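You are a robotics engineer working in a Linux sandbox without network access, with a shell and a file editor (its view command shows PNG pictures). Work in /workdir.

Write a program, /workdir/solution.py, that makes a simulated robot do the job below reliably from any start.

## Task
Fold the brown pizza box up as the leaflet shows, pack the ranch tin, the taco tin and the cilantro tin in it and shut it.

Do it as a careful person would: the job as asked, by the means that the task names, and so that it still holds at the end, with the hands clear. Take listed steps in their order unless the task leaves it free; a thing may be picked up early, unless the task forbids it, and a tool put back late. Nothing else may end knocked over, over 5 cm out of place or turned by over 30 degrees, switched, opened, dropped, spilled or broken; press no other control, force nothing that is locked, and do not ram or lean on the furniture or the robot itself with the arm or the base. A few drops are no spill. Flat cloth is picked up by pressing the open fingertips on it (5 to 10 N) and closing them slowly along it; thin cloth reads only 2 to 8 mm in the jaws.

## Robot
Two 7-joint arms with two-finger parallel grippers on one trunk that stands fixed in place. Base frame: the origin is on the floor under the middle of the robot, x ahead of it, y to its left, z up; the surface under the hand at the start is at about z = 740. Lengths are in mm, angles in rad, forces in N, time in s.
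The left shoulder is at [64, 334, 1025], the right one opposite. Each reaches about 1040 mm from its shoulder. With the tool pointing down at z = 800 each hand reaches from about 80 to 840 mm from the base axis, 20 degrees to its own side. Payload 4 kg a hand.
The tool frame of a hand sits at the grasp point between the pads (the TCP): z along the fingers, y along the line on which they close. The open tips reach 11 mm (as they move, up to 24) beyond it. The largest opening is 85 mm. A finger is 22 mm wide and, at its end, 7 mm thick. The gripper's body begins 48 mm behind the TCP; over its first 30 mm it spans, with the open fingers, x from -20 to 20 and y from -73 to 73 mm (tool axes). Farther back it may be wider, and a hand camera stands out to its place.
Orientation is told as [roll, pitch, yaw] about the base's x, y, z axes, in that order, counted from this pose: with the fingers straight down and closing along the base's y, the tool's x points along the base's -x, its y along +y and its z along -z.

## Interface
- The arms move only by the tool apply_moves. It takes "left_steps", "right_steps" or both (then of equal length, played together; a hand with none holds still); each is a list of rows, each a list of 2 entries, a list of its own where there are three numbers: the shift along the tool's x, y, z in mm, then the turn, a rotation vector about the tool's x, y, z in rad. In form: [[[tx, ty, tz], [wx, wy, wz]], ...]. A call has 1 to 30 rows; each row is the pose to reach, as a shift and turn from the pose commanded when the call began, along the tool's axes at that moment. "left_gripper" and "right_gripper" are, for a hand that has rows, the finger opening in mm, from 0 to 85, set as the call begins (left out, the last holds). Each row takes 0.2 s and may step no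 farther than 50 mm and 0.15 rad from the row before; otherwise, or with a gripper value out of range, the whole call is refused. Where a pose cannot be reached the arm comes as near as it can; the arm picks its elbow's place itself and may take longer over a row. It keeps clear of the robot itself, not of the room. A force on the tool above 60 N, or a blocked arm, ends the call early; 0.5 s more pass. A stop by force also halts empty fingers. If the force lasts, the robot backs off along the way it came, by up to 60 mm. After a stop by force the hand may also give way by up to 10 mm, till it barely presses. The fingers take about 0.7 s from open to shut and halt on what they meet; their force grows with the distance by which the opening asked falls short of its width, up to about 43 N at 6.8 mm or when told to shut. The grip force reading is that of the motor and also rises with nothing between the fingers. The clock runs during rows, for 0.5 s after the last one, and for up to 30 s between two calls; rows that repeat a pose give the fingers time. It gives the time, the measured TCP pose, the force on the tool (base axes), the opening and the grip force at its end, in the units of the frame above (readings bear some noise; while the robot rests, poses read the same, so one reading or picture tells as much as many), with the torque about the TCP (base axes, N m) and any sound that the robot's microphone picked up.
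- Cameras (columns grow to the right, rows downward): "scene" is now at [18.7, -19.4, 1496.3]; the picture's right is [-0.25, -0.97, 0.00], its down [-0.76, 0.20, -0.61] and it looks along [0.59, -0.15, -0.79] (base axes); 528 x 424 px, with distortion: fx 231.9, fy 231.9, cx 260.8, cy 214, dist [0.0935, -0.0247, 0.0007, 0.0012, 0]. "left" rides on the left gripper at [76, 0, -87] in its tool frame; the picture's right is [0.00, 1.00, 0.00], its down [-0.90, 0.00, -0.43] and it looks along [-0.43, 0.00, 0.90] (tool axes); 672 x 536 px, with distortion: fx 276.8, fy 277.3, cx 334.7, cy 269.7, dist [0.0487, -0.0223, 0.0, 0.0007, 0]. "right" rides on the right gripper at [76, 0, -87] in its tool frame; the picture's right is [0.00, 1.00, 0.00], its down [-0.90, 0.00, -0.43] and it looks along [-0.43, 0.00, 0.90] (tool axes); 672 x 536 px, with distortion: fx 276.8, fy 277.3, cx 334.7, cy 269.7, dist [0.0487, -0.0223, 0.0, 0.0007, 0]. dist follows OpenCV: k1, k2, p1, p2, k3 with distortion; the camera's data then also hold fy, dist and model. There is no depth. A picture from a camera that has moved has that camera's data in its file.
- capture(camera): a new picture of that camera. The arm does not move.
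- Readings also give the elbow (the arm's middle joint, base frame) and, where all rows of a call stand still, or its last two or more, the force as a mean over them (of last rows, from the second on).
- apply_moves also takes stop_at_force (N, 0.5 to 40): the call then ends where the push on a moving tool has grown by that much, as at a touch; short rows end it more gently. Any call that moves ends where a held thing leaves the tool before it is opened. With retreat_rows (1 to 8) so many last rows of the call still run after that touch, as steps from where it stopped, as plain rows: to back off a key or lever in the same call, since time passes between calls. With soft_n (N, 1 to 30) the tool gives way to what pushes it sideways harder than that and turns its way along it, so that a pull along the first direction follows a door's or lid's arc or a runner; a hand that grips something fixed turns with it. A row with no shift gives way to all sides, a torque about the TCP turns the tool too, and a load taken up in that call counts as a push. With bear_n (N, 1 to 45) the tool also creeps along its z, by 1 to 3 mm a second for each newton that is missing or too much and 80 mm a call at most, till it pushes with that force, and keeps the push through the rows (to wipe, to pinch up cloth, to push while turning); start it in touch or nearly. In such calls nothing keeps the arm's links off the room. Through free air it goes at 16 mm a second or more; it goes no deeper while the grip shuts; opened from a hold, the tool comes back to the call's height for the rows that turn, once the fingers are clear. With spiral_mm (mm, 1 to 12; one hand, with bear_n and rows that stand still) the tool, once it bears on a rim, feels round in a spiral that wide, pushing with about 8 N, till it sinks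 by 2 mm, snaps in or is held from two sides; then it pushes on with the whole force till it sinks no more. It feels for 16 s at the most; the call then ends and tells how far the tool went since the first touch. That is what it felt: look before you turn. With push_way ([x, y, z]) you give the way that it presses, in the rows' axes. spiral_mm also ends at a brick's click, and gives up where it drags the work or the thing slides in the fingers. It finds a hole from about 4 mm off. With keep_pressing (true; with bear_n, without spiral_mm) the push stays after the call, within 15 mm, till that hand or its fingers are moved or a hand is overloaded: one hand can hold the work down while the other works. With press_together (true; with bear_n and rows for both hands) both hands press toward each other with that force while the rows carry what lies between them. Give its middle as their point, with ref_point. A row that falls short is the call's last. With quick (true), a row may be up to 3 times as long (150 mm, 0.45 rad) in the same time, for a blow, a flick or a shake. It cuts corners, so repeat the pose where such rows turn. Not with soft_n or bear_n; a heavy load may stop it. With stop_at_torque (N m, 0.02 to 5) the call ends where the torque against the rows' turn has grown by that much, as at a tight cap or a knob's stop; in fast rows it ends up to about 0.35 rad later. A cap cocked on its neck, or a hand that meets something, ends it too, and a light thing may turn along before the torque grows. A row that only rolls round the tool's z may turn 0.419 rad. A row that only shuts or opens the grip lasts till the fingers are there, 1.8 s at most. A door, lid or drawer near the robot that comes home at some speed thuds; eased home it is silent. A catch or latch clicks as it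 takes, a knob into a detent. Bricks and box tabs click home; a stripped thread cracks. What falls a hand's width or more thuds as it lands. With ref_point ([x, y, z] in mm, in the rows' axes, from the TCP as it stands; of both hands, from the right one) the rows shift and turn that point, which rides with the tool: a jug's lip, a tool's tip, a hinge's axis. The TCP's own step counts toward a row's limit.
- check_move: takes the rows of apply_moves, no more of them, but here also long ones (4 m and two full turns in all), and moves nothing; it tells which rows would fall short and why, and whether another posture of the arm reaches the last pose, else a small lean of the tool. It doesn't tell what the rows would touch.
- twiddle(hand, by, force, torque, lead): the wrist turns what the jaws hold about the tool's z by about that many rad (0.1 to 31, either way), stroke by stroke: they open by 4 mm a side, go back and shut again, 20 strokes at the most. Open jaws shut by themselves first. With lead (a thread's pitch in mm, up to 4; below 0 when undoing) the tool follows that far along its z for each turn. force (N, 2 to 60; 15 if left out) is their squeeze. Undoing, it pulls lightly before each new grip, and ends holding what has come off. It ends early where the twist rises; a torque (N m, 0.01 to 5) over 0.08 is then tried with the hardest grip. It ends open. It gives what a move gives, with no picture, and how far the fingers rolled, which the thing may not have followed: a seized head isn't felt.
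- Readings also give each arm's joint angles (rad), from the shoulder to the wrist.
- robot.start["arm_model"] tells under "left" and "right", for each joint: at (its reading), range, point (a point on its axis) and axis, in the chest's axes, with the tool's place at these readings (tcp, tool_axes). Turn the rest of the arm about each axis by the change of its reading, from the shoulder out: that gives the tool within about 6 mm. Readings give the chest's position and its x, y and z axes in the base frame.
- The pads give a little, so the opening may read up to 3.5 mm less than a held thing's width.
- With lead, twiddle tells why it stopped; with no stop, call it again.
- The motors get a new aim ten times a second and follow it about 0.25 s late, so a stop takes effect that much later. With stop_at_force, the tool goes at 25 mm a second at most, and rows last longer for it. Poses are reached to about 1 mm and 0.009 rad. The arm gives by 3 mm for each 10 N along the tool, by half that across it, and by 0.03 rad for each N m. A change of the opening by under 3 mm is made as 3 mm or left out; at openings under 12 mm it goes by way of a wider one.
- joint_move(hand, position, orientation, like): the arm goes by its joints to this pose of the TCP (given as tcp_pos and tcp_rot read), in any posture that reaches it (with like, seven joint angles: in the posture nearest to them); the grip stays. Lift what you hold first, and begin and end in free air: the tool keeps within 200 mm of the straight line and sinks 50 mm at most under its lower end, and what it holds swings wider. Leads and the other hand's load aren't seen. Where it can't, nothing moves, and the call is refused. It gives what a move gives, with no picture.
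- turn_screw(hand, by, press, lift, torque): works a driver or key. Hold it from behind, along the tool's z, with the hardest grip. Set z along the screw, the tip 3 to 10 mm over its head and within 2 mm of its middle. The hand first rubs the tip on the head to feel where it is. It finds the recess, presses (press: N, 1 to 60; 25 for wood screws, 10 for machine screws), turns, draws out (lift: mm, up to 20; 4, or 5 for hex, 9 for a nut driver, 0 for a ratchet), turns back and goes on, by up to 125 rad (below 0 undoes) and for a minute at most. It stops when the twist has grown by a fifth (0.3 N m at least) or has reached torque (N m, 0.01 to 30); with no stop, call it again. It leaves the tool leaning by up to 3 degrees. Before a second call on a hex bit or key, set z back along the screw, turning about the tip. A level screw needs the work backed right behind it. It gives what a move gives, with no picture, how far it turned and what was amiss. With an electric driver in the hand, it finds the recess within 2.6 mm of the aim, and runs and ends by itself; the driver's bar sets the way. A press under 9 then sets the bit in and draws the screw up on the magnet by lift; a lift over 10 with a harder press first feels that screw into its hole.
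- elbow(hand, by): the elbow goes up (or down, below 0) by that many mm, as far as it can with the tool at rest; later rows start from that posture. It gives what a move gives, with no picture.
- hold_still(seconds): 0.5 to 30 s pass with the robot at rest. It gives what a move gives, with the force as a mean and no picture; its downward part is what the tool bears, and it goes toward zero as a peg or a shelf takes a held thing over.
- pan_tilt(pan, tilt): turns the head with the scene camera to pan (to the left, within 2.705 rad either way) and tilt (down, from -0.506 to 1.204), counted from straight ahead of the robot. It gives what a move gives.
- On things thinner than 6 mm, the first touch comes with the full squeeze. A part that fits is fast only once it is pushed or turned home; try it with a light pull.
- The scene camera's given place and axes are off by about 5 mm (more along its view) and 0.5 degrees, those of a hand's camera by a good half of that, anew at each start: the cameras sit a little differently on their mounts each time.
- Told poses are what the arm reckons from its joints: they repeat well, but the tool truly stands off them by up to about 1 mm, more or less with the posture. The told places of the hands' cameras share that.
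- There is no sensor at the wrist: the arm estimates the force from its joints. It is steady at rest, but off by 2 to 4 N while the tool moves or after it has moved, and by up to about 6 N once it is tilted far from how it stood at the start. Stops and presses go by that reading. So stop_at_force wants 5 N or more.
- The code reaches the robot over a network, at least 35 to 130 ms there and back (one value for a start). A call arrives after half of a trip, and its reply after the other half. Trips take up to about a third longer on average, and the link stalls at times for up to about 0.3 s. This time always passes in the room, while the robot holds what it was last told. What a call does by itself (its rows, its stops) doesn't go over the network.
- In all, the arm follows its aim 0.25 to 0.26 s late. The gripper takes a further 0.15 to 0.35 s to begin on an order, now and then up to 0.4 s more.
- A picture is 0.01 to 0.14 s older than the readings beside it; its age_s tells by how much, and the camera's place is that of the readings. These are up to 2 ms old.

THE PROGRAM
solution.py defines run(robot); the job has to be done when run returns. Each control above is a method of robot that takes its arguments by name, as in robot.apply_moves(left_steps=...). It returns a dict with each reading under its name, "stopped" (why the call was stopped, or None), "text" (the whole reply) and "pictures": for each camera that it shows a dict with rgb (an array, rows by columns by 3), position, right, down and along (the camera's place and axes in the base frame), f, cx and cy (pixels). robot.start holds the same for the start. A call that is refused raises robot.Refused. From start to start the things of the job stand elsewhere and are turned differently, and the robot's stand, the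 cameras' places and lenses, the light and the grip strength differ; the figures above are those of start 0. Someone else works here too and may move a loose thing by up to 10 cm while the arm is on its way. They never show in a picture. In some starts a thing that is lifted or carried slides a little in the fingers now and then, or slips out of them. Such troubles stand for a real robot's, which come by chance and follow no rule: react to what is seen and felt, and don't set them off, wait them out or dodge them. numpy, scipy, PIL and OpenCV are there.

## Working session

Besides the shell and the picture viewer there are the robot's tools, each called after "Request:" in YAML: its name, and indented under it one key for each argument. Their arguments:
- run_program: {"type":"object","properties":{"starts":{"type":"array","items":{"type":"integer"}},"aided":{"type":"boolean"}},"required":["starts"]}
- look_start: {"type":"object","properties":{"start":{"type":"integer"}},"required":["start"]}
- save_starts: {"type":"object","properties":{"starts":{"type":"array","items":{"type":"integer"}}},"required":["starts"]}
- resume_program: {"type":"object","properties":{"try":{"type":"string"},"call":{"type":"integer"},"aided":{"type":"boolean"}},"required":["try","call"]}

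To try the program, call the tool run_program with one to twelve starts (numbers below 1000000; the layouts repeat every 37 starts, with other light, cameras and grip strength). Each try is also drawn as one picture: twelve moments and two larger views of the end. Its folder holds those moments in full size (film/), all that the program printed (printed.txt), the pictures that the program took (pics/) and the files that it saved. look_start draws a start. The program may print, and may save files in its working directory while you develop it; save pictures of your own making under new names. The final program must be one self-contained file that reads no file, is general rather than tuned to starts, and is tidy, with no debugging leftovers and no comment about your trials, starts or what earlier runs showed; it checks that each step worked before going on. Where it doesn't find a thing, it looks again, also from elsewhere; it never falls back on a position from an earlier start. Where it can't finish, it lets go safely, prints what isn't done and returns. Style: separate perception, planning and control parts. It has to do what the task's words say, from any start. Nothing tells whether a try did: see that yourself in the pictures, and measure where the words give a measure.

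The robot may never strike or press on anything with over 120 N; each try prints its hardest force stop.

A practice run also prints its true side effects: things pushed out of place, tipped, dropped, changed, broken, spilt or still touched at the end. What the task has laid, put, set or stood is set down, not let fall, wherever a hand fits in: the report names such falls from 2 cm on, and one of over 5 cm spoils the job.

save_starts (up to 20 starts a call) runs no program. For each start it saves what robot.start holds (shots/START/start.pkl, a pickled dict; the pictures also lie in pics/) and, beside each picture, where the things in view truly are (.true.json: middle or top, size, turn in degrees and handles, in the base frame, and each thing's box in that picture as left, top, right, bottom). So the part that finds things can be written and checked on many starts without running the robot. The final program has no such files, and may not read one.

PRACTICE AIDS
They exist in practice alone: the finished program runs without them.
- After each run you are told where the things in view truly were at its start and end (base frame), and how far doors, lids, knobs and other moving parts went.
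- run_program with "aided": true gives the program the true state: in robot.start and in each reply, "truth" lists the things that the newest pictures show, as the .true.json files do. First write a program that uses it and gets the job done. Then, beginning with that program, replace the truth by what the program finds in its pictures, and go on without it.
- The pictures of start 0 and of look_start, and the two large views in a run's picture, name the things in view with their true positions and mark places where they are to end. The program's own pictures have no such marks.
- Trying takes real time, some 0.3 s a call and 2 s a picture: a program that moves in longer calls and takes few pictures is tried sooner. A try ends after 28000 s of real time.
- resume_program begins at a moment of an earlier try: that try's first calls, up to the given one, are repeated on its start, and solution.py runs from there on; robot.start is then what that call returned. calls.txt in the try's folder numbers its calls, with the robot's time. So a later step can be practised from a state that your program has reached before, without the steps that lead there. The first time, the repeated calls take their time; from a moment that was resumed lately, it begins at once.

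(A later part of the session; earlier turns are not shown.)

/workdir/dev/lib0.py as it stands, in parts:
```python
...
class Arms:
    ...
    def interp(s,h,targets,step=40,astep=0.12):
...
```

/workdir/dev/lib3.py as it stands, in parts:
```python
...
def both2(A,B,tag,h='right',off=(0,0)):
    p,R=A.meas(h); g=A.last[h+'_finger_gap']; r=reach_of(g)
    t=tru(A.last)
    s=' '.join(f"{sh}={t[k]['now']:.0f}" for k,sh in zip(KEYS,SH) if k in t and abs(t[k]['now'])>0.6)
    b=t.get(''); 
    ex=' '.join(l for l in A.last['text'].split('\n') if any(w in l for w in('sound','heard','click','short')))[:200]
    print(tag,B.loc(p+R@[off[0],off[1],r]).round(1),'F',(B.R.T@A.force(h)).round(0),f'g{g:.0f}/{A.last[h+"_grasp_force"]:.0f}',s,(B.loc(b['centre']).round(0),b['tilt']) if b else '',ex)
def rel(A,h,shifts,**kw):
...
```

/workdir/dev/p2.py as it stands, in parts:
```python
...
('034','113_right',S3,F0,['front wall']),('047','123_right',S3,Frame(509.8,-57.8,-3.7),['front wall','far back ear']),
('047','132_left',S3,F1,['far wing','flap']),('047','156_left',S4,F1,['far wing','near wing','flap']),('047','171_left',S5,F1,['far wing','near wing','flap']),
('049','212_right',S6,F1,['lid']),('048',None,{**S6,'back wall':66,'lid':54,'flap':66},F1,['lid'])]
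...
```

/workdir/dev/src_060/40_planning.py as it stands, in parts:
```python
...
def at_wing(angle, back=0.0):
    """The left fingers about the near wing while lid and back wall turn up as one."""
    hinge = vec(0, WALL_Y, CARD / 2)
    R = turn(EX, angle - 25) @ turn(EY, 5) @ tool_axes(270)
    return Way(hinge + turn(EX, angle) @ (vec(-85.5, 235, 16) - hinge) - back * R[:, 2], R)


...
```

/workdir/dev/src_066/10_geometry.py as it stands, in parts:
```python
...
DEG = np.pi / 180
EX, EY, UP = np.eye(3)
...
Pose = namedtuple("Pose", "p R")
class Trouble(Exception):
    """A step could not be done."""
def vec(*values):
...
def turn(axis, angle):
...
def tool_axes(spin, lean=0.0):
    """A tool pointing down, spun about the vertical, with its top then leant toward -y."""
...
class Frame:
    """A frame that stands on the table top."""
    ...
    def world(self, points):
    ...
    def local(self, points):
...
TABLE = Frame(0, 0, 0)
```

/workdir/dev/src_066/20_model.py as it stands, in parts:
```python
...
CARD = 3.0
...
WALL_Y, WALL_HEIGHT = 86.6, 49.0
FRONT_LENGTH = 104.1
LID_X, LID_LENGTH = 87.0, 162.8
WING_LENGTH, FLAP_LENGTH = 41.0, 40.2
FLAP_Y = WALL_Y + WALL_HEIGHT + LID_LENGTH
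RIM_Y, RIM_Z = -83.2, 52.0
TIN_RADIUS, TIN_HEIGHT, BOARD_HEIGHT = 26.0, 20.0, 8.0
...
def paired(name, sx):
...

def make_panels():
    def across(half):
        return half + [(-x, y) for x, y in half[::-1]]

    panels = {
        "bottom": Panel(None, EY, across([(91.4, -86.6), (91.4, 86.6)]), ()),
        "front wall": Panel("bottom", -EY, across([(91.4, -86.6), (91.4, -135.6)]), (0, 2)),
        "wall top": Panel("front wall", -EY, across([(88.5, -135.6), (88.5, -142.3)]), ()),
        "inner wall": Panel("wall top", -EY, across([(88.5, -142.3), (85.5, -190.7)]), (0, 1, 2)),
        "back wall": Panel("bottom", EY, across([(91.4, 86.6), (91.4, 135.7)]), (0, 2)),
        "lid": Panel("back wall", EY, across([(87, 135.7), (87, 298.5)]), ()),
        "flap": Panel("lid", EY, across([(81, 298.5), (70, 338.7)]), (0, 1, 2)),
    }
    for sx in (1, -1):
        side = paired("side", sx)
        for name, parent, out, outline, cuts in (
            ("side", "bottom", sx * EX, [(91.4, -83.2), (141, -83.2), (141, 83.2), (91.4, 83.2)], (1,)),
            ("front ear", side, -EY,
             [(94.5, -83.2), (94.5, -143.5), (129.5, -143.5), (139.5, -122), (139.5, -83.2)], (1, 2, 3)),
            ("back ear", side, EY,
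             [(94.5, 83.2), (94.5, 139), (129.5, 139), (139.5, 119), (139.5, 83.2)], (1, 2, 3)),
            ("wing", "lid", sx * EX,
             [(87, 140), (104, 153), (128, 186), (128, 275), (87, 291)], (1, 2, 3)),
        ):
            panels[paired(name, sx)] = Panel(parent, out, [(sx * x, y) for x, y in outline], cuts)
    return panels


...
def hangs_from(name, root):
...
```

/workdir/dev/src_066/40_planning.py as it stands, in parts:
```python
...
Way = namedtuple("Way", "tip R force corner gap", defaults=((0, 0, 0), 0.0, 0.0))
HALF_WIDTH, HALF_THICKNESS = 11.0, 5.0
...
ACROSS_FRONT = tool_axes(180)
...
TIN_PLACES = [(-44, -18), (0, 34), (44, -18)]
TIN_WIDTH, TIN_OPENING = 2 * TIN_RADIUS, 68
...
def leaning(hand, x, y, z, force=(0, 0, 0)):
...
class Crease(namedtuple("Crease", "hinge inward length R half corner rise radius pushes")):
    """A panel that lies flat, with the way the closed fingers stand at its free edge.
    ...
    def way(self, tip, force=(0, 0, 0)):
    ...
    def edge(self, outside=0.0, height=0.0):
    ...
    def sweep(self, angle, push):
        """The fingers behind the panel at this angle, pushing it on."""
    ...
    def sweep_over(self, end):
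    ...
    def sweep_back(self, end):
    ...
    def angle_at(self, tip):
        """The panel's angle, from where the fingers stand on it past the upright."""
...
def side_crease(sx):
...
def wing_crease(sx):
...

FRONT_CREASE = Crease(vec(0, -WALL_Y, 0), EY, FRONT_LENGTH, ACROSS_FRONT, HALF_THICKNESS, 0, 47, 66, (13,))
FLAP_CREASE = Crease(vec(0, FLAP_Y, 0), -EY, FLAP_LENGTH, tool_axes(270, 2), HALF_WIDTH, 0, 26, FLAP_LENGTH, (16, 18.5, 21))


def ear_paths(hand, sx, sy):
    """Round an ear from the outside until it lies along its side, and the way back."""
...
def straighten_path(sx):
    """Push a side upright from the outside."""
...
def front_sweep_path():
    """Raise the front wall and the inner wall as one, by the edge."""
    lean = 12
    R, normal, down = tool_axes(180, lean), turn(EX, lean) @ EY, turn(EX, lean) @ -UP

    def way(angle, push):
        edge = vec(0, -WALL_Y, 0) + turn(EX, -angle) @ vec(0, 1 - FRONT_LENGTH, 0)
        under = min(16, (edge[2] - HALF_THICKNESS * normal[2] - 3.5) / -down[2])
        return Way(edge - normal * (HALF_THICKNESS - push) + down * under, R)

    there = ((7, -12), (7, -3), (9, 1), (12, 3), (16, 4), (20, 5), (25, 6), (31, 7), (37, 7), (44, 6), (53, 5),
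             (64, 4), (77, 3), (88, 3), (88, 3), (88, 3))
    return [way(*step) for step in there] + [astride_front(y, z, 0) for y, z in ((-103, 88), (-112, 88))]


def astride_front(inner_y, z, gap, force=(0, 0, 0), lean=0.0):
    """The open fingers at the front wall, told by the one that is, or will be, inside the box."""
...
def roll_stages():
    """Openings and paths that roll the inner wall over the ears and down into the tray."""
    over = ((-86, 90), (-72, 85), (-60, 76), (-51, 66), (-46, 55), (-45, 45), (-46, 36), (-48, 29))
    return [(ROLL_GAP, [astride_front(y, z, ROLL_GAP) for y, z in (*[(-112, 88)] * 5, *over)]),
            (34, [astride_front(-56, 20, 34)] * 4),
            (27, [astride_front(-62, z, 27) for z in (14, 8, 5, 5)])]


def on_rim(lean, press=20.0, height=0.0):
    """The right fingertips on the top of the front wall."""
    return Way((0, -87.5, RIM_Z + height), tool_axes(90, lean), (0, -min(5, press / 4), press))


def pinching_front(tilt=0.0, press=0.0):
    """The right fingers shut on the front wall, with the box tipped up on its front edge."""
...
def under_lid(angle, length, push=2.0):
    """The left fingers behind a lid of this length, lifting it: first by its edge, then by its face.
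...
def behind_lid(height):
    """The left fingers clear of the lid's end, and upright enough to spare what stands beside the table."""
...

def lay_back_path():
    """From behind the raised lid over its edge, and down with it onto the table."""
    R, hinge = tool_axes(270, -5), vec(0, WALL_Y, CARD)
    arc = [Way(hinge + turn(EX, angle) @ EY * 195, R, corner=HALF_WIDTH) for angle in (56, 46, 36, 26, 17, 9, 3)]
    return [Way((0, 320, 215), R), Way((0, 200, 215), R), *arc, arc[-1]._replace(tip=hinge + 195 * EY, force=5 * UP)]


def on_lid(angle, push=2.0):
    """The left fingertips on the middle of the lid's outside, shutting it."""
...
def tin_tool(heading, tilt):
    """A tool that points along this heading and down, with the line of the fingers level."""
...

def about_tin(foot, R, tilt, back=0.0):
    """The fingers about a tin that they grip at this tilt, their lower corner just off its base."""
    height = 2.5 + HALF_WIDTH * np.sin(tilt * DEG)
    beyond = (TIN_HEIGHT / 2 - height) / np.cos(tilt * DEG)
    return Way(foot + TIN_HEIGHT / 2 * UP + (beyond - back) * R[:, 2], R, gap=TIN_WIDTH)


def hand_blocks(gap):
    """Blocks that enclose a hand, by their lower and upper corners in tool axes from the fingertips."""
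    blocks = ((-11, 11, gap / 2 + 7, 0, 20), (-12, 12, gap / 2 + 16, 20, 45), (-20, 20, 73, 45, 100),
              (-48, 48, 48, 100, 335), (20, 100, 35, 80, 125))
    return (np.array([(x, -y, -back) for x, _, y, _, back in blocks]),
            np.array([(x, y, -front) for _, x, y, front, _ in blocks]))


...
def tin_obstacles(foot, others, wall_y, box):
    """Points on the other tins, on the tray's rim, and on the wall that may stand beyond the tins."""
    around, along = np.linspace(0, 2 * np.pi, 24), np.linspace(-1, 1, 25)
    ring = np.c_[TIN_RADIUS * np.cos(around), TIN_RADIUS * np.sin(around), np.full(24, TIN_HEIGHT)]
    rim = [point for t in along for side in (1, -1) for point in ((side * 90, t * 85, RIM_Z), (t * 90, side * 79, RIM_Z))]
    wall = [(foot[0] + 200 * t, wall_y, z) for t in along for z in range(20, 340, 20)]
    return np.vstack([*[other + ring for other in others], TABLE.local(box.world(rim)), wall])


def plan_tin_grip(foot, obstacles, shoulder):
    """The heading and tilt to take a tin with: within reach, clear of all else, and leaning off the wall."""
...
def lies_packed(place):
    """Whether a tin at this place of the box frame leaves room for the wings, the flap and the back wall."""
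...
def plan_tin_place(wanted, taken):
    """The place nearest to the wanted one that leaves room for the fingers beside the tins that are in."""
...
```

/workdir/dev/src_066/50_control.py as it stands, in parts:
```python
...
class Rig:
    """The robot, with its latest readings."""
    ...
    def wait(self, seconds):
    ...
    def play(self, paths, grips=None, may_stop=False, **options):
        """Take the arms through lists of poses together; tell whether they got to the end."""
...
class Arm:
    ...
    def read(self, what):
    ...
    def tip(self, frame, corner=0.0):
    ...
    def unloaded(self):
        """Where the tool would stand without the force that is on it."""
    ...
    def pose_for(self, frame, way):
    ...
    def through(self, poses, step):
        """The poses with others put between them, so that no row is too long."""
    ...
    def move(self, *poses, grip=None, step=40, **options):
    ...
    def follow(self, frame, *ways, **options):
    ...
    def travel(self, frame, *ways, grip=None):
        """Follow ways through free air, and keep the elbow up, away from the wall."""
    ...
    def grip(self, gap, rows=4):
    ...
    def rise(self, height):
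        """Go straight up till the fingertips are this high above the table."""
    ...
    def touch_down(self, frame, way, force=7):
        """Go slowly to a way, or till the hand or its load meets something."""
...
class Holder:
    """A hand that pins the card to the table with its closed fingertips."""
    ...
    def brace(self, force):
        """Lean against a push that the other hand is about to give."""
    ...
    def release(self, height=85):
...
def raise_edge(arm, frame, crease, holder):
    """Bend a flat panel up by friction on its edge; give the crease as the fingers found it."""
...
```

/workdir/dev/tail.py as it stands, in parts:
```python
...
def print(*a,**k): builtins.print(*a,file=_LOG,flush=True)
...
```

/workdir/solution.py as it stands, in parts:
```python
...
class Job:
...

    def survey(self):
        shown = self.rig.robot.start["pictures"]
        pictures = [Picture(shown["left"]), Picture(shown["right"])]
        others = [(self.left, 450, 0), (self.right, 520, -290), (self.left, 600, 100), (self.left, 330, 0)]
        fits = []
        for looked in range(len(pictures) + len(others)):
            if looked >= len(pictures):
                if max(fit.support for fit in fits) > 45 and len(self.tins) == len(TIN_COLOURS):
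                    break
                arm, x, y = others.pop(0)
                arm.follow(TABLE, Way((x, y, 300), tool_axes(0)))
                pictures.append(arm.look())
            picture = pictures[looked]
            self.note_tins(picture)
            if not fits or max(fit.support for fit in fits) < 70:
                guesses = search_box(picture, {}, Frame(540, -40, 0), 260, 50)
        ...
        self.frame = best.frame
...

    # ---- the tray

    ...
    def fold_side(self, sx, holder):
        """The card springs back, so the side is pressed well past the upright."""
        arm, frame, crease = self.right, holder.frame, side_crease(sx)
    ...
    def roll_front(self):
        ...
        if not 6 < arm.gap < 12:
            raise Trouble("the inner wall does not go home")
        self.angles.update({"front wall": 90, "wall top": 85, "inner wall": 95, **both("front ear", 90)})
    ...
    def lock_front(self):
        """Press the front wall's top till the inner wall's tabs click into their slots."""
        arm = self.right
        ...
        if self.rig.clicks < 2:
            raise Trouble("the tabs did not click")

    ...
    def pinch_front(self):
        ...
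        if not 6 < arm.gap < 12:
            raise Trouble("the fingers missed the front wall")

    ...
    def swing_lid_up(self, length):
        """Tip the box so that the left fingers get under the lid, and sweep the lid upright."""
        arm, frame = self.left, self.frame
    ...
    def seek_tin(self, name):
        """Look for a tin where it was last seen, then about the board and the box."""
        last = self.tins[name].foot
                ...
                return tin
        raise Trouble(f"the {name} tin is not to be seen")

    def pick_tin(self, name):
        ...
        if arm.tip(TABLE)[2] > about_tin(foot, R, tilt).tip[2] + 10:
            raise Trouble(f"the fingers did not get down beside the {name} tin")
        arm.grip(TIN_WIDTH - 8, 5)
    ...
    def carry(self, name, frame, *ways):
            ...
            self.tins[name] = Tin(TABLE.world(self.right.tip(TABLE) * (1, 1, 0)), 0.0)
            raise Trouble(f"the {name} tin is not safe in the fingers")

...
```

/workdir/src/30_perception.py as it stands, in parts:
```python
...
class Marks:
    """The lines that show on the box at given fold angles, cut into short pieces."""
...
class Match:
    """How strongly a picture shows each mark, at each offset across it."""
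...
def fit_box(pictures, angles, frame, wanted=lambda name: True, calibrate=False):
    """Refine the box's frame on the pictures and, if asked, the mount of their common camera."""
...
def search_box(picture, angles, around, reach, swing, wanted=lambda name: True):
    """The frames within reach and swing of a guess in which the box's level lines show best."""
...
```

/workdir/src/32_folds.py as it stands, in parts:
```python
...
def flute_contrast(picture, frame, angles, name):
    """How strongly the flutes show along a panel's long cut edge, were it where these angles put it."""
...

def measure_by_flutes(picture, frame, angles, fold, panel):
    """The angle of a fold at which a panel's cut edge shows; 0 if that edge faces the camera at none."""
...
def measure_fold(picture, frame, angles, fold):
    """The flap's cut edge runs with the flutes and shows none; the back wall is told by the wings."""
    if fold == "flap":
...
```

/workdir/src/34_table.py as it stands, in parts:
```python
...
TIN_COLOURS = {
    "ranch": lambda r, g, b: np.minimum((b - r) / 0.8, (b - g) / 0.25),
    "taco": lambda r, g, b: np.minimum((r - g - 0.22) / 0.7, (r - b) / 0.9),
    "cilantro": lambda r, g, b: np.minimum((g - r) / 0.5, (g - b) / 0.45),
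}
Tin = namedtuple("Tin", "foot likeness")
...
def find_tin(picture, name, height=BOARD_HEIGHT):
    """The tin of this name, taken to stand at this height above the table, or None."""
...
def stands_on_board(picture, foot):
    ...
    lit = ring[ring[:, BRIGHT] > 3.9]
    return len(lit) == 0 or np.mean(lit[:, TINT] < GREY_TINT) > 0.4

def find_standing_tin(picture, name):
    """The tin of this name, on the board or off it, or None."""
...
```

```bash
cd /workdir; python3 - <<'E'
p='src/32_folds.py'; s=open(p).read()
i=s.index('def measure_by_flutes')
s=s[:i]+'''def measure_by_flutes(picture, frame, angles, name):
    """The angle of a side, an ear or a wing; 0 if its cut edge shows at none."""
    candidates = np.arange(-60 if name.endswith(" ear") else 10, 126, 1.0)
    contrast = [flute_contrast(picture, frame, {**angles, name: angle}, name) for angle in candidates]
    contrast = gaussian_filter1d(contrast, 0.7)
    return float(candidates[contrast.argmax()]) if contrast.max() > max(0.04, 4 * np.median(contrast)) else 0.0


def measure_by_outline(picture, frame, angles, name, candidates):
    """The angle at which the free edges beyond a fold show; 0 unless clearly better than lying flat."""
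    def strength(angle):
        marks = Marks({**angles, name: angle}, lambda panel: hangs_from(panel, name), hinges=False)
        match = Match(picture, marks, frame, reach=4)
        return match.strength(slack=2.5)[0].sum() / max(match.seen.sum(), 8)

    best = max(candidates, key=strength)
    return float(best) if strength(best) > max(strength(0), strength(4)) + 0.25 else 0.0


def measure_fold(picture, frame, angles, name):
    if name == "flap":
        return measure_by_outline(picture, frame, angles, name, range(40, 81, 2))
    if name == "back wall":
        return measure_by_outline(picture, frame, angles, name, range(20, 56))
    return measure_by_flutes(picture, frame, angles, name)


'''
open(p,'w').write(s)

p='src/34_table.py'; s=open(p).read()
s=s.replace("GREY_TINT) > 0.4","GREY_TINT) > 0.5")
s+='''def lid_is_down(picture, frame, angles):
    """A lid that is down hides the tins, and lies too low to hide the sides' edges."""
    tins = [find_tin(picture, name, CARD) for name in TIN_COLOURS]
    return (sum(tin.likeness > 0.6 for tin in tins if tin) < 2
            and all(80 < measure_fold(picture, frame, angles, name) < 100 for name in pair("side")))


'''
open(p,'w').write(s)

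p='src/20_model.py'; s=open(p).read()
s=s.replace('''def make_panels():''','''def pair(name):
    return [paired(name, 1), paired(name, -1)]


def make_panels():''')
open(p,'w').write(s)

p='src/40_planning.py'; s=open(p).read()
s=s.replace('''FLAP_CREASE = Crease(vec(0, FLAP_Y, 0), -EY, FLAP_LENGTH, tool_axes(270, 2), HALF_WIDTH, 0, 26, FLAP_LENGTH, (16, 18.5, 21))''',
'''FLAP_CREASE = Crease(vec(0, FLAP_Y, 0), -EY, FLAP_LENGTH, tool_axes(270, 2),
                     HALF_WIDTH, 0, 26, FLAP_LENGTH, (16, 18.5, 21))''')
s=s.replace('''FRONT_CREASE = Crease(vec(0, -WALL_Y, 0), EY, FRONT_LENGTH, ACROSS_FRONT, HALF_THICKNESS, 0, 47, 66, (13,))''',
'''FRONT_CREASE = Crease(vec(0, -WALL_Y, 0), EY, FRONT_LENGTH, ACROSS_FRONT,
                      HALF_THICKNESS, 0, 47, 66, (13,))''')
s=s.replace('''        under = min(16, (edge[2] - HALF_THICKNESS * normal[2] - 3.5) / -down[2])
''','''        under = np.interp(angle, [16, 48, 88], [17, 29, 23])
        under = min(under, (edge[2] - HALF_THICKNESS * normal[2] - 3.5) / -down[2])
''')
s=s.replace('''(64, 4), (77, 3), (88, 3), (88, 3), (88, 3))
    return [way(*step) for step in there] + [astride_front(y, z, 0) for y, z in ((-103, 88), (-112, 88))]''','''(64, 4), (77, 2), (88, 1), (88, 1), (88, 1))
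    return [way(*step) for step in there] + [astride_front(y, 80, 0) for y in (-103, -112)]''')
s=s.replace('''    over = ((-86, 90), (-72, 85),''','''    over = ((-99, 84), (-86, 88), (-72, 85),''').replace("(*[(-112, 88)] * 5, *over)","(*[(-112, 80)] * 5, *over)")
s=s.replace('''def on_rim(lean, press=20.0, height=0.0):
    """The right fingertips on the top of the front wall."""
    return Way((0, -87.5, RIM_Z + height), tool_axes(90, lean), (0, -min(5, press / 4), press))''','''def on_rim(lean, press=20.0, height=0.0):
    """The right fingertips on the top of the front wall, and a little over its inner edge."""
    return Way((0, RIM_Y - 0.8, RIM_Z + height), tool_axes(90, lean), (0, -min(5, press / 4), press))''')
s=s.replace('''def lay_back_path():
    """From behind the raised lid over its edge, and down with it onto the table."""
    R, hinge = tool_axes(270, -5), vec(0, WALL_Y, CARD)
    arc = [Way(hinge + turn(EX, angle) @ EY * 195, R, corner=HALF_WIDTH) for angle in (56, 46, 36, 26, 17, 9, 3)]
    return [Way((0, 320, 215), R), Way((0, 200, 215), R), *arc, arc[-1]._replace(tip=hinge + 195 * EY, force=5 * UP)]''','''def over_lid(y):
    return Way((0, y, 215), tool_axes(270, -5))


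def lay_back_path():
    """Down with the raised lid onto the table."""
    R, hinge = tool_axes(270, -5), vec(0, WALL_Y, CARD)
    arc = [Way(hinge + turn(EX, angle) @ EY * 195, R, corner=HALF_WIDTH) for angle in (56, 46, 36, 26, 17, 9, 3)]
    return arc + [Way(hinge + 195 * EY, R, 5 * UP, HALF_WIDTH)]''')
s=s.replace('''    rim = [point for t in along for side in (1, -1) for point in ((side * 90, t * 85, RIM_Z), (t * 90, side * 79, RIM_Z))]
''','''    rim = [(x, y, RIM_Z) for t in along for side in (1, -1) for x, y in ((side * 90, t * 85), (t * 90, side * 79))]
''')
if not s.endswith('\n\n\n'): s=s.rstrip('\n')+'\n\n\n'
open(p,'w').write(s)
E
cat > src/60_job.py <<'E'
# ======================================================================================
# The job
# ======================================================================================

# The least angle at which a panel, let go, counts as folded.
FOLDED = {"side": 83, "ear": 76, "wing": 87, "flap": 48, "wall": 22}


class Job:
    TRIES = 3

    def __init__(self, robot):
        self.rig = Rig(robot)
        self.left, self.right = self.rig.left, self.rig.right
        self.attempt = 0
        self.frame = self.tray_frame = self.lid_frame = None
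        self.angles = {}
        self.tins, self.first_seen, self.packed = {}, {}, {}
        self.edge = self.wall_y = self.grip_tilt = None

    def steps(self):
        return [
            ("finding the blank", self.survey),
            ("lining up the cameras", self.calibrate),
            ("laying the blank out", self.lay_out),
            ("folding the sides", self.fold_sides),
            ("folding the back ears", self.fold_back_ears),
            ("folding the front ears", self.fold_front_ears),
            ("rolling the front wall", self.roll_front),
            ("locking the front wall", self.lock_front),
            ("raising the back wall", self.raise_back),
            ("folding the wings and the flap", self.fold_lid_edges),
            ("raising the lid", self.raise_lid),
            *[(f"packing the {name} tin", partial(self.pack, name)) for name in TIN_COLOURS],
            ("checking the tins", self.check_tins),
            ("shutting the lid", self.shut),
        ]

    def run(self):
        steps = self.steps()
        for number, (what, step) in enumerate(steps):
            for self.attempt in range(self.TRIES):
                try:
                    step()
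                    break
                except Trouble as trouble:
                    print(f"Trouble with {what}: {trouble}.")
                    self.let_go(for_good=self.attempt == self.TRIES - 1)
            else:
                print("Not done: " + ", ".join(name for name, _ in steps[number:]) + ".")
                return
        print("The box is folded, packed and shut.")

    def let_go(self, for_good):
        """Lift both hands off the card. A tin is kept for the next try, or else set down."""
        for arm in (self.right, self.left):
            try:
                arm.aim = arm.unloaded()
                if arm is self.right and self.holds_tin():
                    if not for_good:
                        arm.rise(RIM_Z + 25)
                        continue
                    arm.touch_down(TABLE, Way(arm.tip(TABLE) * (1, 1, 0), arm.aim.R, gap=TIN_WIDTH))
                    arm.grip(TIN_WIDTH + 9)
                elif 1.5 < arm.gap < 20:
                    arm.grip(30)
                arm.rise(130)
                arm.aim = arm.pose
            except Trouble as trouble:
                print(f"The {arm.name} hand is not clear: {trouble}.")

    # ---- looking

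    def look(self, arm, unsure=()):
        """Find the box again from where a hand is, leaving out the panels whose angles are unsure."""
        def sure(name):
            return not any(hangs_from(name, root) for root in unsure)

        for _ in range(3):
            picture = arm.look()
            fit = fit_box([picture], self.angles, self.frame, sure)
            if fit.quality < 0.62 or fit.support < 12:
                guesses = search_box(picture, self.angles, self.frame, 130, 30, sure)
                fit = max([fit] + [fit_box([picture], self.angles, guess, sure) for guess in guesses],
                          key=lambda f: f.support * f.quality)
            if fit.quality > 0.45 and fit.support > 12:
                self.frame = fit.frame
                return picture
            arm.move(Pose(arm.aim.p + 50 * UP, arm.aim.R))
        raise Trouble("the box is not to be seen")

    def folded(self, name):
        return self.angles.get(name, 0) >= FOLDED[name.split()[-1]]

    def check_folds(self, picture, names):
        for name in names:
            self.angles[name] = measure_fold(picture, self.frame, self.angles, name)
        for name in names:
            if not self.folded(name):
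                raise Trouble(f"the {name} shows at {self.angles[name]:.0f} degrees")

    def note_sides(self, picture):
        for name in pair("side"):
            self.angles[name] = measure_fold(picture, self.frame, self.angles, name) or self.angles[name]

    def note_tins(self, picture):
        for name in TIN_COLOURS:
            tin = find_tin(picture, name)
            if tin and tin.likeness > 0.45 and np.hypot(*tin.foot[:2]) < 1150:
                if name not in self.tins or tin.likeness > self.tins[name].likeness:
                    self.tins[name] = tin

    # ---- the blank

E
python3 - <<'E'
old=open('/workdir/dev/src_066/60_job.py').read()
a=old.index('    def survey(self):'); b=old.index('    # ---- the tray')
open('/workdir/src/60_job.py','a').write(old[a:b])
E
cat >> src/60_job.py <<'E'
    # ---- the tray

    def fold_sides(self):
        arm = self.right
        arm.travel(self.frame, leaning("right", 0, -120, 130))
        self.look(arm, pair("side"))
        holder = Holder(self.left, self.frame, 35, 45)
        for sx in (1, -1):
            name = paired("side", sx)
            if not self.folded(name):
                self.fold_side(sx, holder)
                arm.travel(self.frame, leaning("right", sx * 70, -80, 110), leaning("right", sx * 30, -70, 90))
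                self.angles.update({name: 90, paired("front ear", sx): -32, paired("back ear", sx): -32})
                self.check_folds(self.look(arm, [name]), [name])
        holder.release()
        arm.travel(self.frame, leaning("right", 0, -90, 110))

    def fold_side(self, sx, holder):
        """The card springs back, so the side is pressed well past the upright."""
        arm, frame, crease = self.right, holder.frame, side_crease(sx)
        holder.brace(9 * crease.inward)
        arm.travel(frame, leaning("right", sx * 130, -110, 110))
        if self.angles.get(paired("side", sx), 0) < 30:
            crease = raise_edge(arm, frame, crease, holder)
        aim = 144
        arm.follow(frame, *crease.sweep_over(134), crease.sweep(140, 12), *[crease.sweep(aim, 18)] * 2)
        for _ in range(5):
            aim += np.clip(0.8 * (151 - crease.angle_at(arm.tip(frame, crease.corner))), -6, 4)
            arm.follow(frame, *[crease.sweep(aim, 18)] * 4)
        arm.follow(frame, crease.sweep(141, 6), *crease.sweep_back(141))

    def fold_ear(self, arm, sx, sy):
        there, back = ear_paths(arm.name, sx, sy)
        arm.follow(self.frame, *there, step=20)
        arm.follow(self.frame, *back, step=25)

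    def fold_back_ears(self):
        arm, ears = self.left, pair("back ear")
        arm.travel(self.frame, leaning("left", 0, 130, 110))
        self.look(arm, ears)
        holder = Holder(self.right, self.frame, -35, 18)
        for sx in (1, -1):
            if not self.folded(paired("back ear", sx)):
                self.fold_ear(arm, sx, 1)
        holder.release()
        self.right.travel(self.frame, leaning("right", 0, -110, 120))
        arm.travel(self.frame, leaning("left", 0, 80, 90))
        self.angles.update(dict.fromkeys(pair("side"), 80) | dict.fromkeys(ears, 96))
        picture = self.look(arm, pair("side"))
        self.note_sides(picture)
        self.check_folds(picture, ears)

    def fold_front_ears(self):
        """Folding the ears leans the sides out, so these are pushed upright again, too."""
        arm, ears = self.right, pair("front ear")
        arm.travel(self.frame, leaning("right", 0, -110, 120))
        self.look(arm, pair("side"))
        holder = Holder(self.left, self.frame, 35, 25)
        for sx in (-1, 1):
            clear = leaning("right", sx * 110, -120, 100)
            arm.travel(self.frame, clear)
            if not self.folded(paired("front ear", sx)):
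                self.fold_ear(arm, sx, -1)
            arm.follow(self.frame, clear, *straighten_path(sx), clear, step=25)
        holder.release()
        self.left.travel(self.frame, leaning("left", 0, 150, 130))
        arm.travel(self.frame, leaning("right", 0, -60, 90))
        self.angles.update(dict.fromkeys(pair("side"), 90) | dict.fromkeys(ears, 95))
        self.check_folds(self.look(arm, pair("side")), pair("side") + ears)

    def roll_front(self):
        arm = self.right
        if self.folded("front wall"):
            return
        if self.attempt:
            arm.travel(self.frame, leaning("right", 0, -40, 130), grip=0)
            self.look(arm, ["front wall"])
        frame = self.frame
        arm.travel(frame, Way((0, -200, 130), ACROSS_FRONT), grip=0)
        holder = Holder(self.left, frame, 25, 45)
        holder.brace(8 * EY)
        raise_edge(arm, frame, FRONT_CREASE, holder)
        arm.follow(frame, *front_sweep_path())
        holder.brace(3 * EY)
        for gap, ways in roll_stages():
            arm.follow(frame, *ways, grip=gap, step=15)
        for height, pull in ((6, 0), (6, 0), (6, 0), (9, 0), (12, 0), (9, 12), (9, -12), (6, 0), (6, 0)):
            arm.follow(frame, *[astride_front(-69, height, 20, (0, pull, 0))] * 7, grip=0)
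            if arm.gap < 12:
                break
        if not 6 < arm.gap < 12:
            raise Trouble("the inner wall does not go home")
        self.angles.update({"front wall": 90, "wall top": 85, "inner wall": 95} | dict.fromkeys(pair("front ear"), 90))
        arm.follow(frame, *[pinching_front()] * 3)
        holder.release()
        self.left.travel(frame, leaning("left", 0, 240, 130))
        arm.follow(self.lid_frame, pinching_front(), step=15)
        self.frame = self.lid_frame
        arm.follow(self.frame, *[astride_front(-53, 10, 60)] * 5, astride_front(-53, 100, 60), grip=60)

    def view_tray(self):
        self.right.rise(100)
        self.right.travel(self.frame, leaning("right", 0, -30, 130), grip=0)
        return self.look(self.right, ["back wall"])

    def lock_front(self):
        """Press the front wall's top till the inner wall's tabs click into their slots."""
        if self.attempt:
            self.pinch_front()
            self.unpinch_front()
        self.view_tray()
        for x in (0, 50, -50):
            if self.rig.clicks >= 2:
                return
            frame = Frame(*self.frame.world((x, 0, 0))[:2], self.frame.yaw)
            presses = [on_rim(0, press) for press in (0, 8, 16, 24, 24, 8)]
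            self.right.follow(frame, *[on_rim(0, 0, height) for height in (60, 30, 5)], *presses,
                              on_rim(0, 0, 10), on_rim(0, 0, 60))
        if self.rig.clicks < 2:
            raise Trouble("the tabs did not click")

    # ---- the lid

    def pinch_front(self):
        arm = self.right
        self.view_tray()
        arm.travel(self.frame, astride_front(-65, 100, 36), grip=36)
        arm.follow(self.frame, astride_front(-65, 60, 36), astride_front(-65, 18, 36), step=25)
        arm.follow(self.frame, *[pinching_front()] * 6, grip=0)
        if not 6 < arm.gap < 12:
            raise Trouble("the fingers missed the front wall")

    def unpinch_front(self):
        self.right.follow(self.frame, *[astride_front(-65, 12, 36)] * 5, astride_front(-65, 100, 36), grip=36)

    def swing_lid_up(self, length):
        """Tip the box so that the left fingers get under the lid, and sweep the lid upright."""
        arm, frame = self.left, self.frame
        arm.rise(170)
        arm.travel(frame, behind_lid(200), behind_lid(25), grip=0)
        self.right.follow(frame, *[pinching_front(tilt, 4) for tilt in (0, 3, 6, 9, 11)])
        arm.follow(frame, under_lid(19, length, -6), step=20)
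        self.right.follow(frame, *[pinching_front(tilt, 8) for tilt in (8, 5, 2, 0)])
        angles = (*range(22, 60, 5), *range(65, 101, 10), *[108] * 6)
        arm.follow(frame, *[under_lid(angle, length) for angle in angles], step=20)
        arm.follow(frame, *[under_lid(angle, length, 0) for angle in (95, 80, 65, 50, 40)],
                   under_lid(36, length, -25), step=30)
        arm.travel(frame, over_lid(320), over_lid(200))
        self.angles["lid"] = 4
        self.check_folds(arm.look(), ["back wall"])

    def raise_back(self):
        """Crease the back wall, then lay the lid back so that the table can bear it for its own folds."""
        self.pinch_front()
        self.swing_lid_up(LID_LENGTH + FLAP_LENGTH)
        self.left.follow(self.frame, *lay_back_path(), step=30)
        self.rig.wait(3)
        self.left.travel(self.frame, leaning("left", 0, 240, 140))
        self.angles.update({"back wall": 1, "lid": 0})
        self.unpinch_front()

    def fold_lid_edges(self):
        arm, view = self.left, leaning("left", 0, 220, 140)
        folds = {"far wing": (wing_crease(1), 168, 4), "near wing": (wing_crease(-1), 168, 4),
                 "flap": (FLAP_CREASE, 115, 3)}
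        arm.travel(self.frame, view)
        self.look(arm, folds)
        arm.travel(self.frame, leaning("left", 0, 340, 120))
        self.right.travel(self.frame, leaning("right", 0, -60, 130), leaning("right", 0, 195, 130), grip=0)
        holder = Holder(self.right, self.frame, 195, 35, above=100)
        for name, (crease, end, dwell) in folds.items():
            if not self.folded(name):
                clear = crease.way(vec(crease.edge()[0], 320, 110))
                holder.brace(7 * crease.inward)
                arm.travel(self.frame, clear)
                if self.angles.get(name, 0) < 30:
                    crease = raise_edge(arm, self.frame, crease, holder)
                arm.follow(self.frame, *crease.sweep_over(end), crease.sweep(end, 5))
                self.rig.wait(dwell)
                arm.follow(self.frame, *crease.sweep_back(end), clear)
                self.angles[name] = 0.57 * end
        arm.travel(self.frame, leaning("left", 0, 340, 120))
        holder.release(110)
        self.right.travel(self.frame, leaning("right", 0, 150, 130), leaning("right", 0, -60, 130))
        arm.travel(self.frame, view)
        self.check_folds(self.look(arm, folds), folds)

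    def raise_lid(self):
        self.pinch_front()
        self.swing_lid_up(LID_LENGTH + 1)
        self.left.travel(self.frame, over_lid(320), behind_lid(200))
        self.unpinch_front()

    # ---- the tins

    def pack(self, name):
        self.packed.pop(name, None)
        if self.holds_tin():
            self.place_tin(name)
        else:
            tin = self.seek_tin(name)
            if not lies_packed(self.frame.local(tin.foot)):
                self.pick_tin(name, tin)
                self.place_tin(name)
        self.note_packed(self.view_tray(), name)
        if name not in self.packed:
            raise Trouble(f"the {name} tin does not lie well in the box")

    def check_tins(self):
        picture = self.view_tray()
        for name in TIN_COLOURS:
            self.packed.pop(name, None)
            self.note_packed(picture, name)
        for name in TIN_COLOURS:
            if name not in self.packed:
                self.pack(name)

    def note_packed(self, picture, name):
        tin = find_tin(picture, name, CARD)
        if tin and tin.likeness > 0.6:
            self.tins[name], place = tin, self.frame.local(tin.foot)[:2]
            if lies_packed(place):
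                self.packed[name] = place

    def seek_tin(self, name):
        """Look for a tin where it was last seen, then about the board and the box."""
        arm, last = self.right, self.tins[name].foot
        places = [last, (last + self.frame.origin) / 2, self.frame.origin, self.first_seen[name],
                  self.frame.world((-120, -150, 0)), self.frame.world((120, -150, 0))]
        for heading in (-30, -80):
            for x, y, _ in places:
                view = Way((min(x, 720), max(y, self.wall_y + 130), 150), tin_tool(heading, 10))
                arm.rise(100)
                arm.travel(TABLE, view, grip=TIN_OPENING)
                tin = find_standing_tin(arm.look(), name)
                if tin and tin.likeness > 0.5:
                    return tin
        raise Trouble(f"the {name} tin is not to be seen")

    def pick_tin(self, name, tin):
        """Come down on a tin until it and its neighbours are seen where they were thought to be, and take it."""
        arm = self.right
        self.tins[name] = tin
        for _ in range(5):
            feet = {key: TABLE.local(tin.foot) for key, tin in self.tins.items()}
            obstacles = tin_obstacles(feet[name], [feet[key] for key in feet if key != name], self.wall_y, self.frame)
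            heading, tilt = plan_tin_grip(feet[name], obstacles, arm.chain.shoulder)
            R = tin_tool(heading, tilt)
            arm.travel(TABLE, about_tin(feet[name] + 60 * UP, R, tilt), grip=TIN_OPENING)
            picture = arm.look()
            for other in self.tins.keys() - self.packed.keys() - {name}:
                seen = find_standing_tin(picture, other)
                self.tins[other] = seen if seen and seen.likeness > 0.75 else self.tins[other]
            self.tins[name] = find_standing_tin(picture, name) or self.seek_tin(name)
            if all(np.linalg.norm(TABLE.local(self.tins[key].foot) - feet[key]) < 10 for key in feet):
                break
        else:
            raise Trouble(f"the {name} tin is not found in the same place twice")
        foot, self.grip_tilt = TABLE.local(self.tins[name].foot), tilt
        arm.follow(TABLE, about_tin(foot + 22 * UP, R, tilt), step=20)
        arm.touch_down(TABLE, about_tin(foot, R, tilt), force=10)
        if arm.tip(TABLE)[2] > about_tin(foot, R, tilt).tip[2] + 10:
            raise Trouble(f"the fingers did not get down beside the {name} tin")
        arm.grip(TIN_WIDTH - 8, 5)
        lift = plan_tin_lift(foot, self.frame)
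        self.carry(name, TABLE, about_tin(foot + 8 * UP, R, tilt), about_tin(foot + lift * UP, R, tilt))

    def holds_tin(self):
        return abs(self.right.gap - TIN_WIDTH) < 4.5 and self.right.read("grasp_force") > 10

    def carry(self, name, frame, *ways):
        arrived = self.holds_tin() and self.right.follow(frame, *ways, step=30, may_stop=True)
        if not (arrived and self.holds_tin()):
            self.tins[name] = Tin(TABLE.world(self.right.tip(TABLE) * (1, 1, 0)), 0.0)
            raise Trouble(f"the {name} tin is not safe in the fingers")

    def place_tin(self, name):
        """Carry a tin low, lift it over the rim, look for room, and set it down."""
        arm, holding = self.right, partial(holding_tin, self.grip_tilt)
        wanted = TIN_PLACES[sorted(self.tins, key=lambda other: self.first_seen[other][0]).index(name)]
        if arm.tip(self.frame)[2] < RIM_Z + 12:
            self.carry(name, self.frame, holding(0, -165, 42), holding(-10, -135, RIM_Z + 15))
        self.carry(name, self.frame, holding(-25, -10, RIM_Z + 15))
        picture = self.look(arm, ["back wall"])
        for other in self.packed:
            self.note_packed(picture, other)
        place = plan_tin_place(wanted, self.packed.values())
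        self.carry(name, self.frame, holding(*place, RIM_Z + 15), holding(*place, 30))
        for force in (7, 10):
            arm.touch_down(self.frame, holding(*place, -4), force)
            if arm.tip(self.frame)[2] < holding(*place, CARD + 15).tip[2]:
                break
        else:
            raise Trouble(f"the {name} tin does not get down to the bottom")
        self.tins[name] = Tin(self.frame.world((*place, CARD)), 0.0)
        arm.grip(TIN_WIDTH + 9)
        arm.rise(120)

    # ---- shutting

    def shut(self):
        """The right fingers hold the front wall and guide the flap in, while the left ones bring the lid down."""
        left, right = self.left, self.right
        if self.attempt:
            left.travel(self.frame, over_lid(320), behind_lid(200), grip=0)
            self.view_tray()
        frame = self.frame
        rim = Frame(*frame.world(1.5 * self.attempt * EY)[:2], frame.yaw)

        def lower_lid(angle, lean=None):
            paths = {left: left.through([left.pose_for(frame, on_lid(angle))], 15)}
            if lean is not None:
                paths[right] = right.through([right.pose_for(rim, on_rim(lean))], 15)
            self.rig.play(paths)
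            if left.force(frame)[2] > 15:
                raise Trouble("the lid is caught")

        right.follow(rim, *[on_rim(15, 0, height) for height in (60, 30, 5)],
                     *[on_rim(15, press) for press in (0, 8, 16, 20)], on_rim(20), on_rim(25), grip=0)
        left.follow(frame, under_lid(36, LID_LENGTH, -25), under_lid(38, LID_LENGTH, -4))
        left.follow(frame, *[under_lid(angle, LID_LENGTH) for angle in range(44, 81, 9)],
                    *[on_lid(angle) for angle in (*range(80, 151, 10), 154)], step=20)
        for angle, lean in ((153, 18), (151, 11), (149, 4), (148, -3), (153, -3), (157, -3), (161, -3),
                            (165, -2), (168, 2), (171, 7), (173, 13)):
            lower_lid(angle, lean)
        right.follow(rim, on_rim(15, 8), on_rim(15, 0), on_rim(15, 0, 6), leaning("right", 0, -105, 70),
                     leaning("right", 0, -130, 120))
        for angle in (176, 179, 181):
            lower_lid(angle)
        left.rise(150)
        left.travel(frame, leaning("left", 0, 250, 200))
        right.travel(frame, leaning("right", 0, -50, 110))
        if not lid_is_down(self.look(right, ["back wall"]), self.frame, self.angles):
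            raise Trouble("the lid does not stay down")
        right.travel(frame, leaning("right", 0, -130, 200))


def run(robot):
    Job(robot).run()
E
python3 - <<'E'
p='/workdir/src/40_planning.py'; s=open(p).read()
s=s.replace('''def hand_blocks(gap):''','''def holding_tin(tilt, x, y, height):
    """A tin that was gripped at this tilt, held with the tool more upright, to stay clear of the rim."""
    lean = max(min(tilt, 15), tilt - 12)
    return about_tin(vec(x, y, height + TIN_RADIUS * np.sin((tilt - lean) * DEG)), tin_tool(0, lean), tilt)


def plan_tin_lift(foot, box):
    """How high a tin is to be lifted from here: over the other tins, and over the rim if that is near."""
    near_box = np.abs(box.local(TABLE.world(foot))[:2]).max() < 150
    return RIM_Z + 15 - foot[2] if near_box else TIN_HEIGHT + 12


def hand_blocks(gap):''')
s=s.replace('''def about_tin(foot, R, tilt, back=0.0):''','''def about_tin(foot, R, tilt):''').replace("(beyond - back) * R[:, 2]","beyond * R[:, 2]")
open(p,'w').write(s)
E
tail -c 200 src/50_control.py | od -c | tail -3; echo "Job.TRIES=3" > dev/x.py; X=dev/x.py ./build dev 0 99
```

```text
0000260   )   [   :   2   ]   )  \n                   r   e   t   u   r
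0000300   n       f   o   u   n   d  \n
0000310
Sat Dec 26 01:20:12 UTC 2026
```

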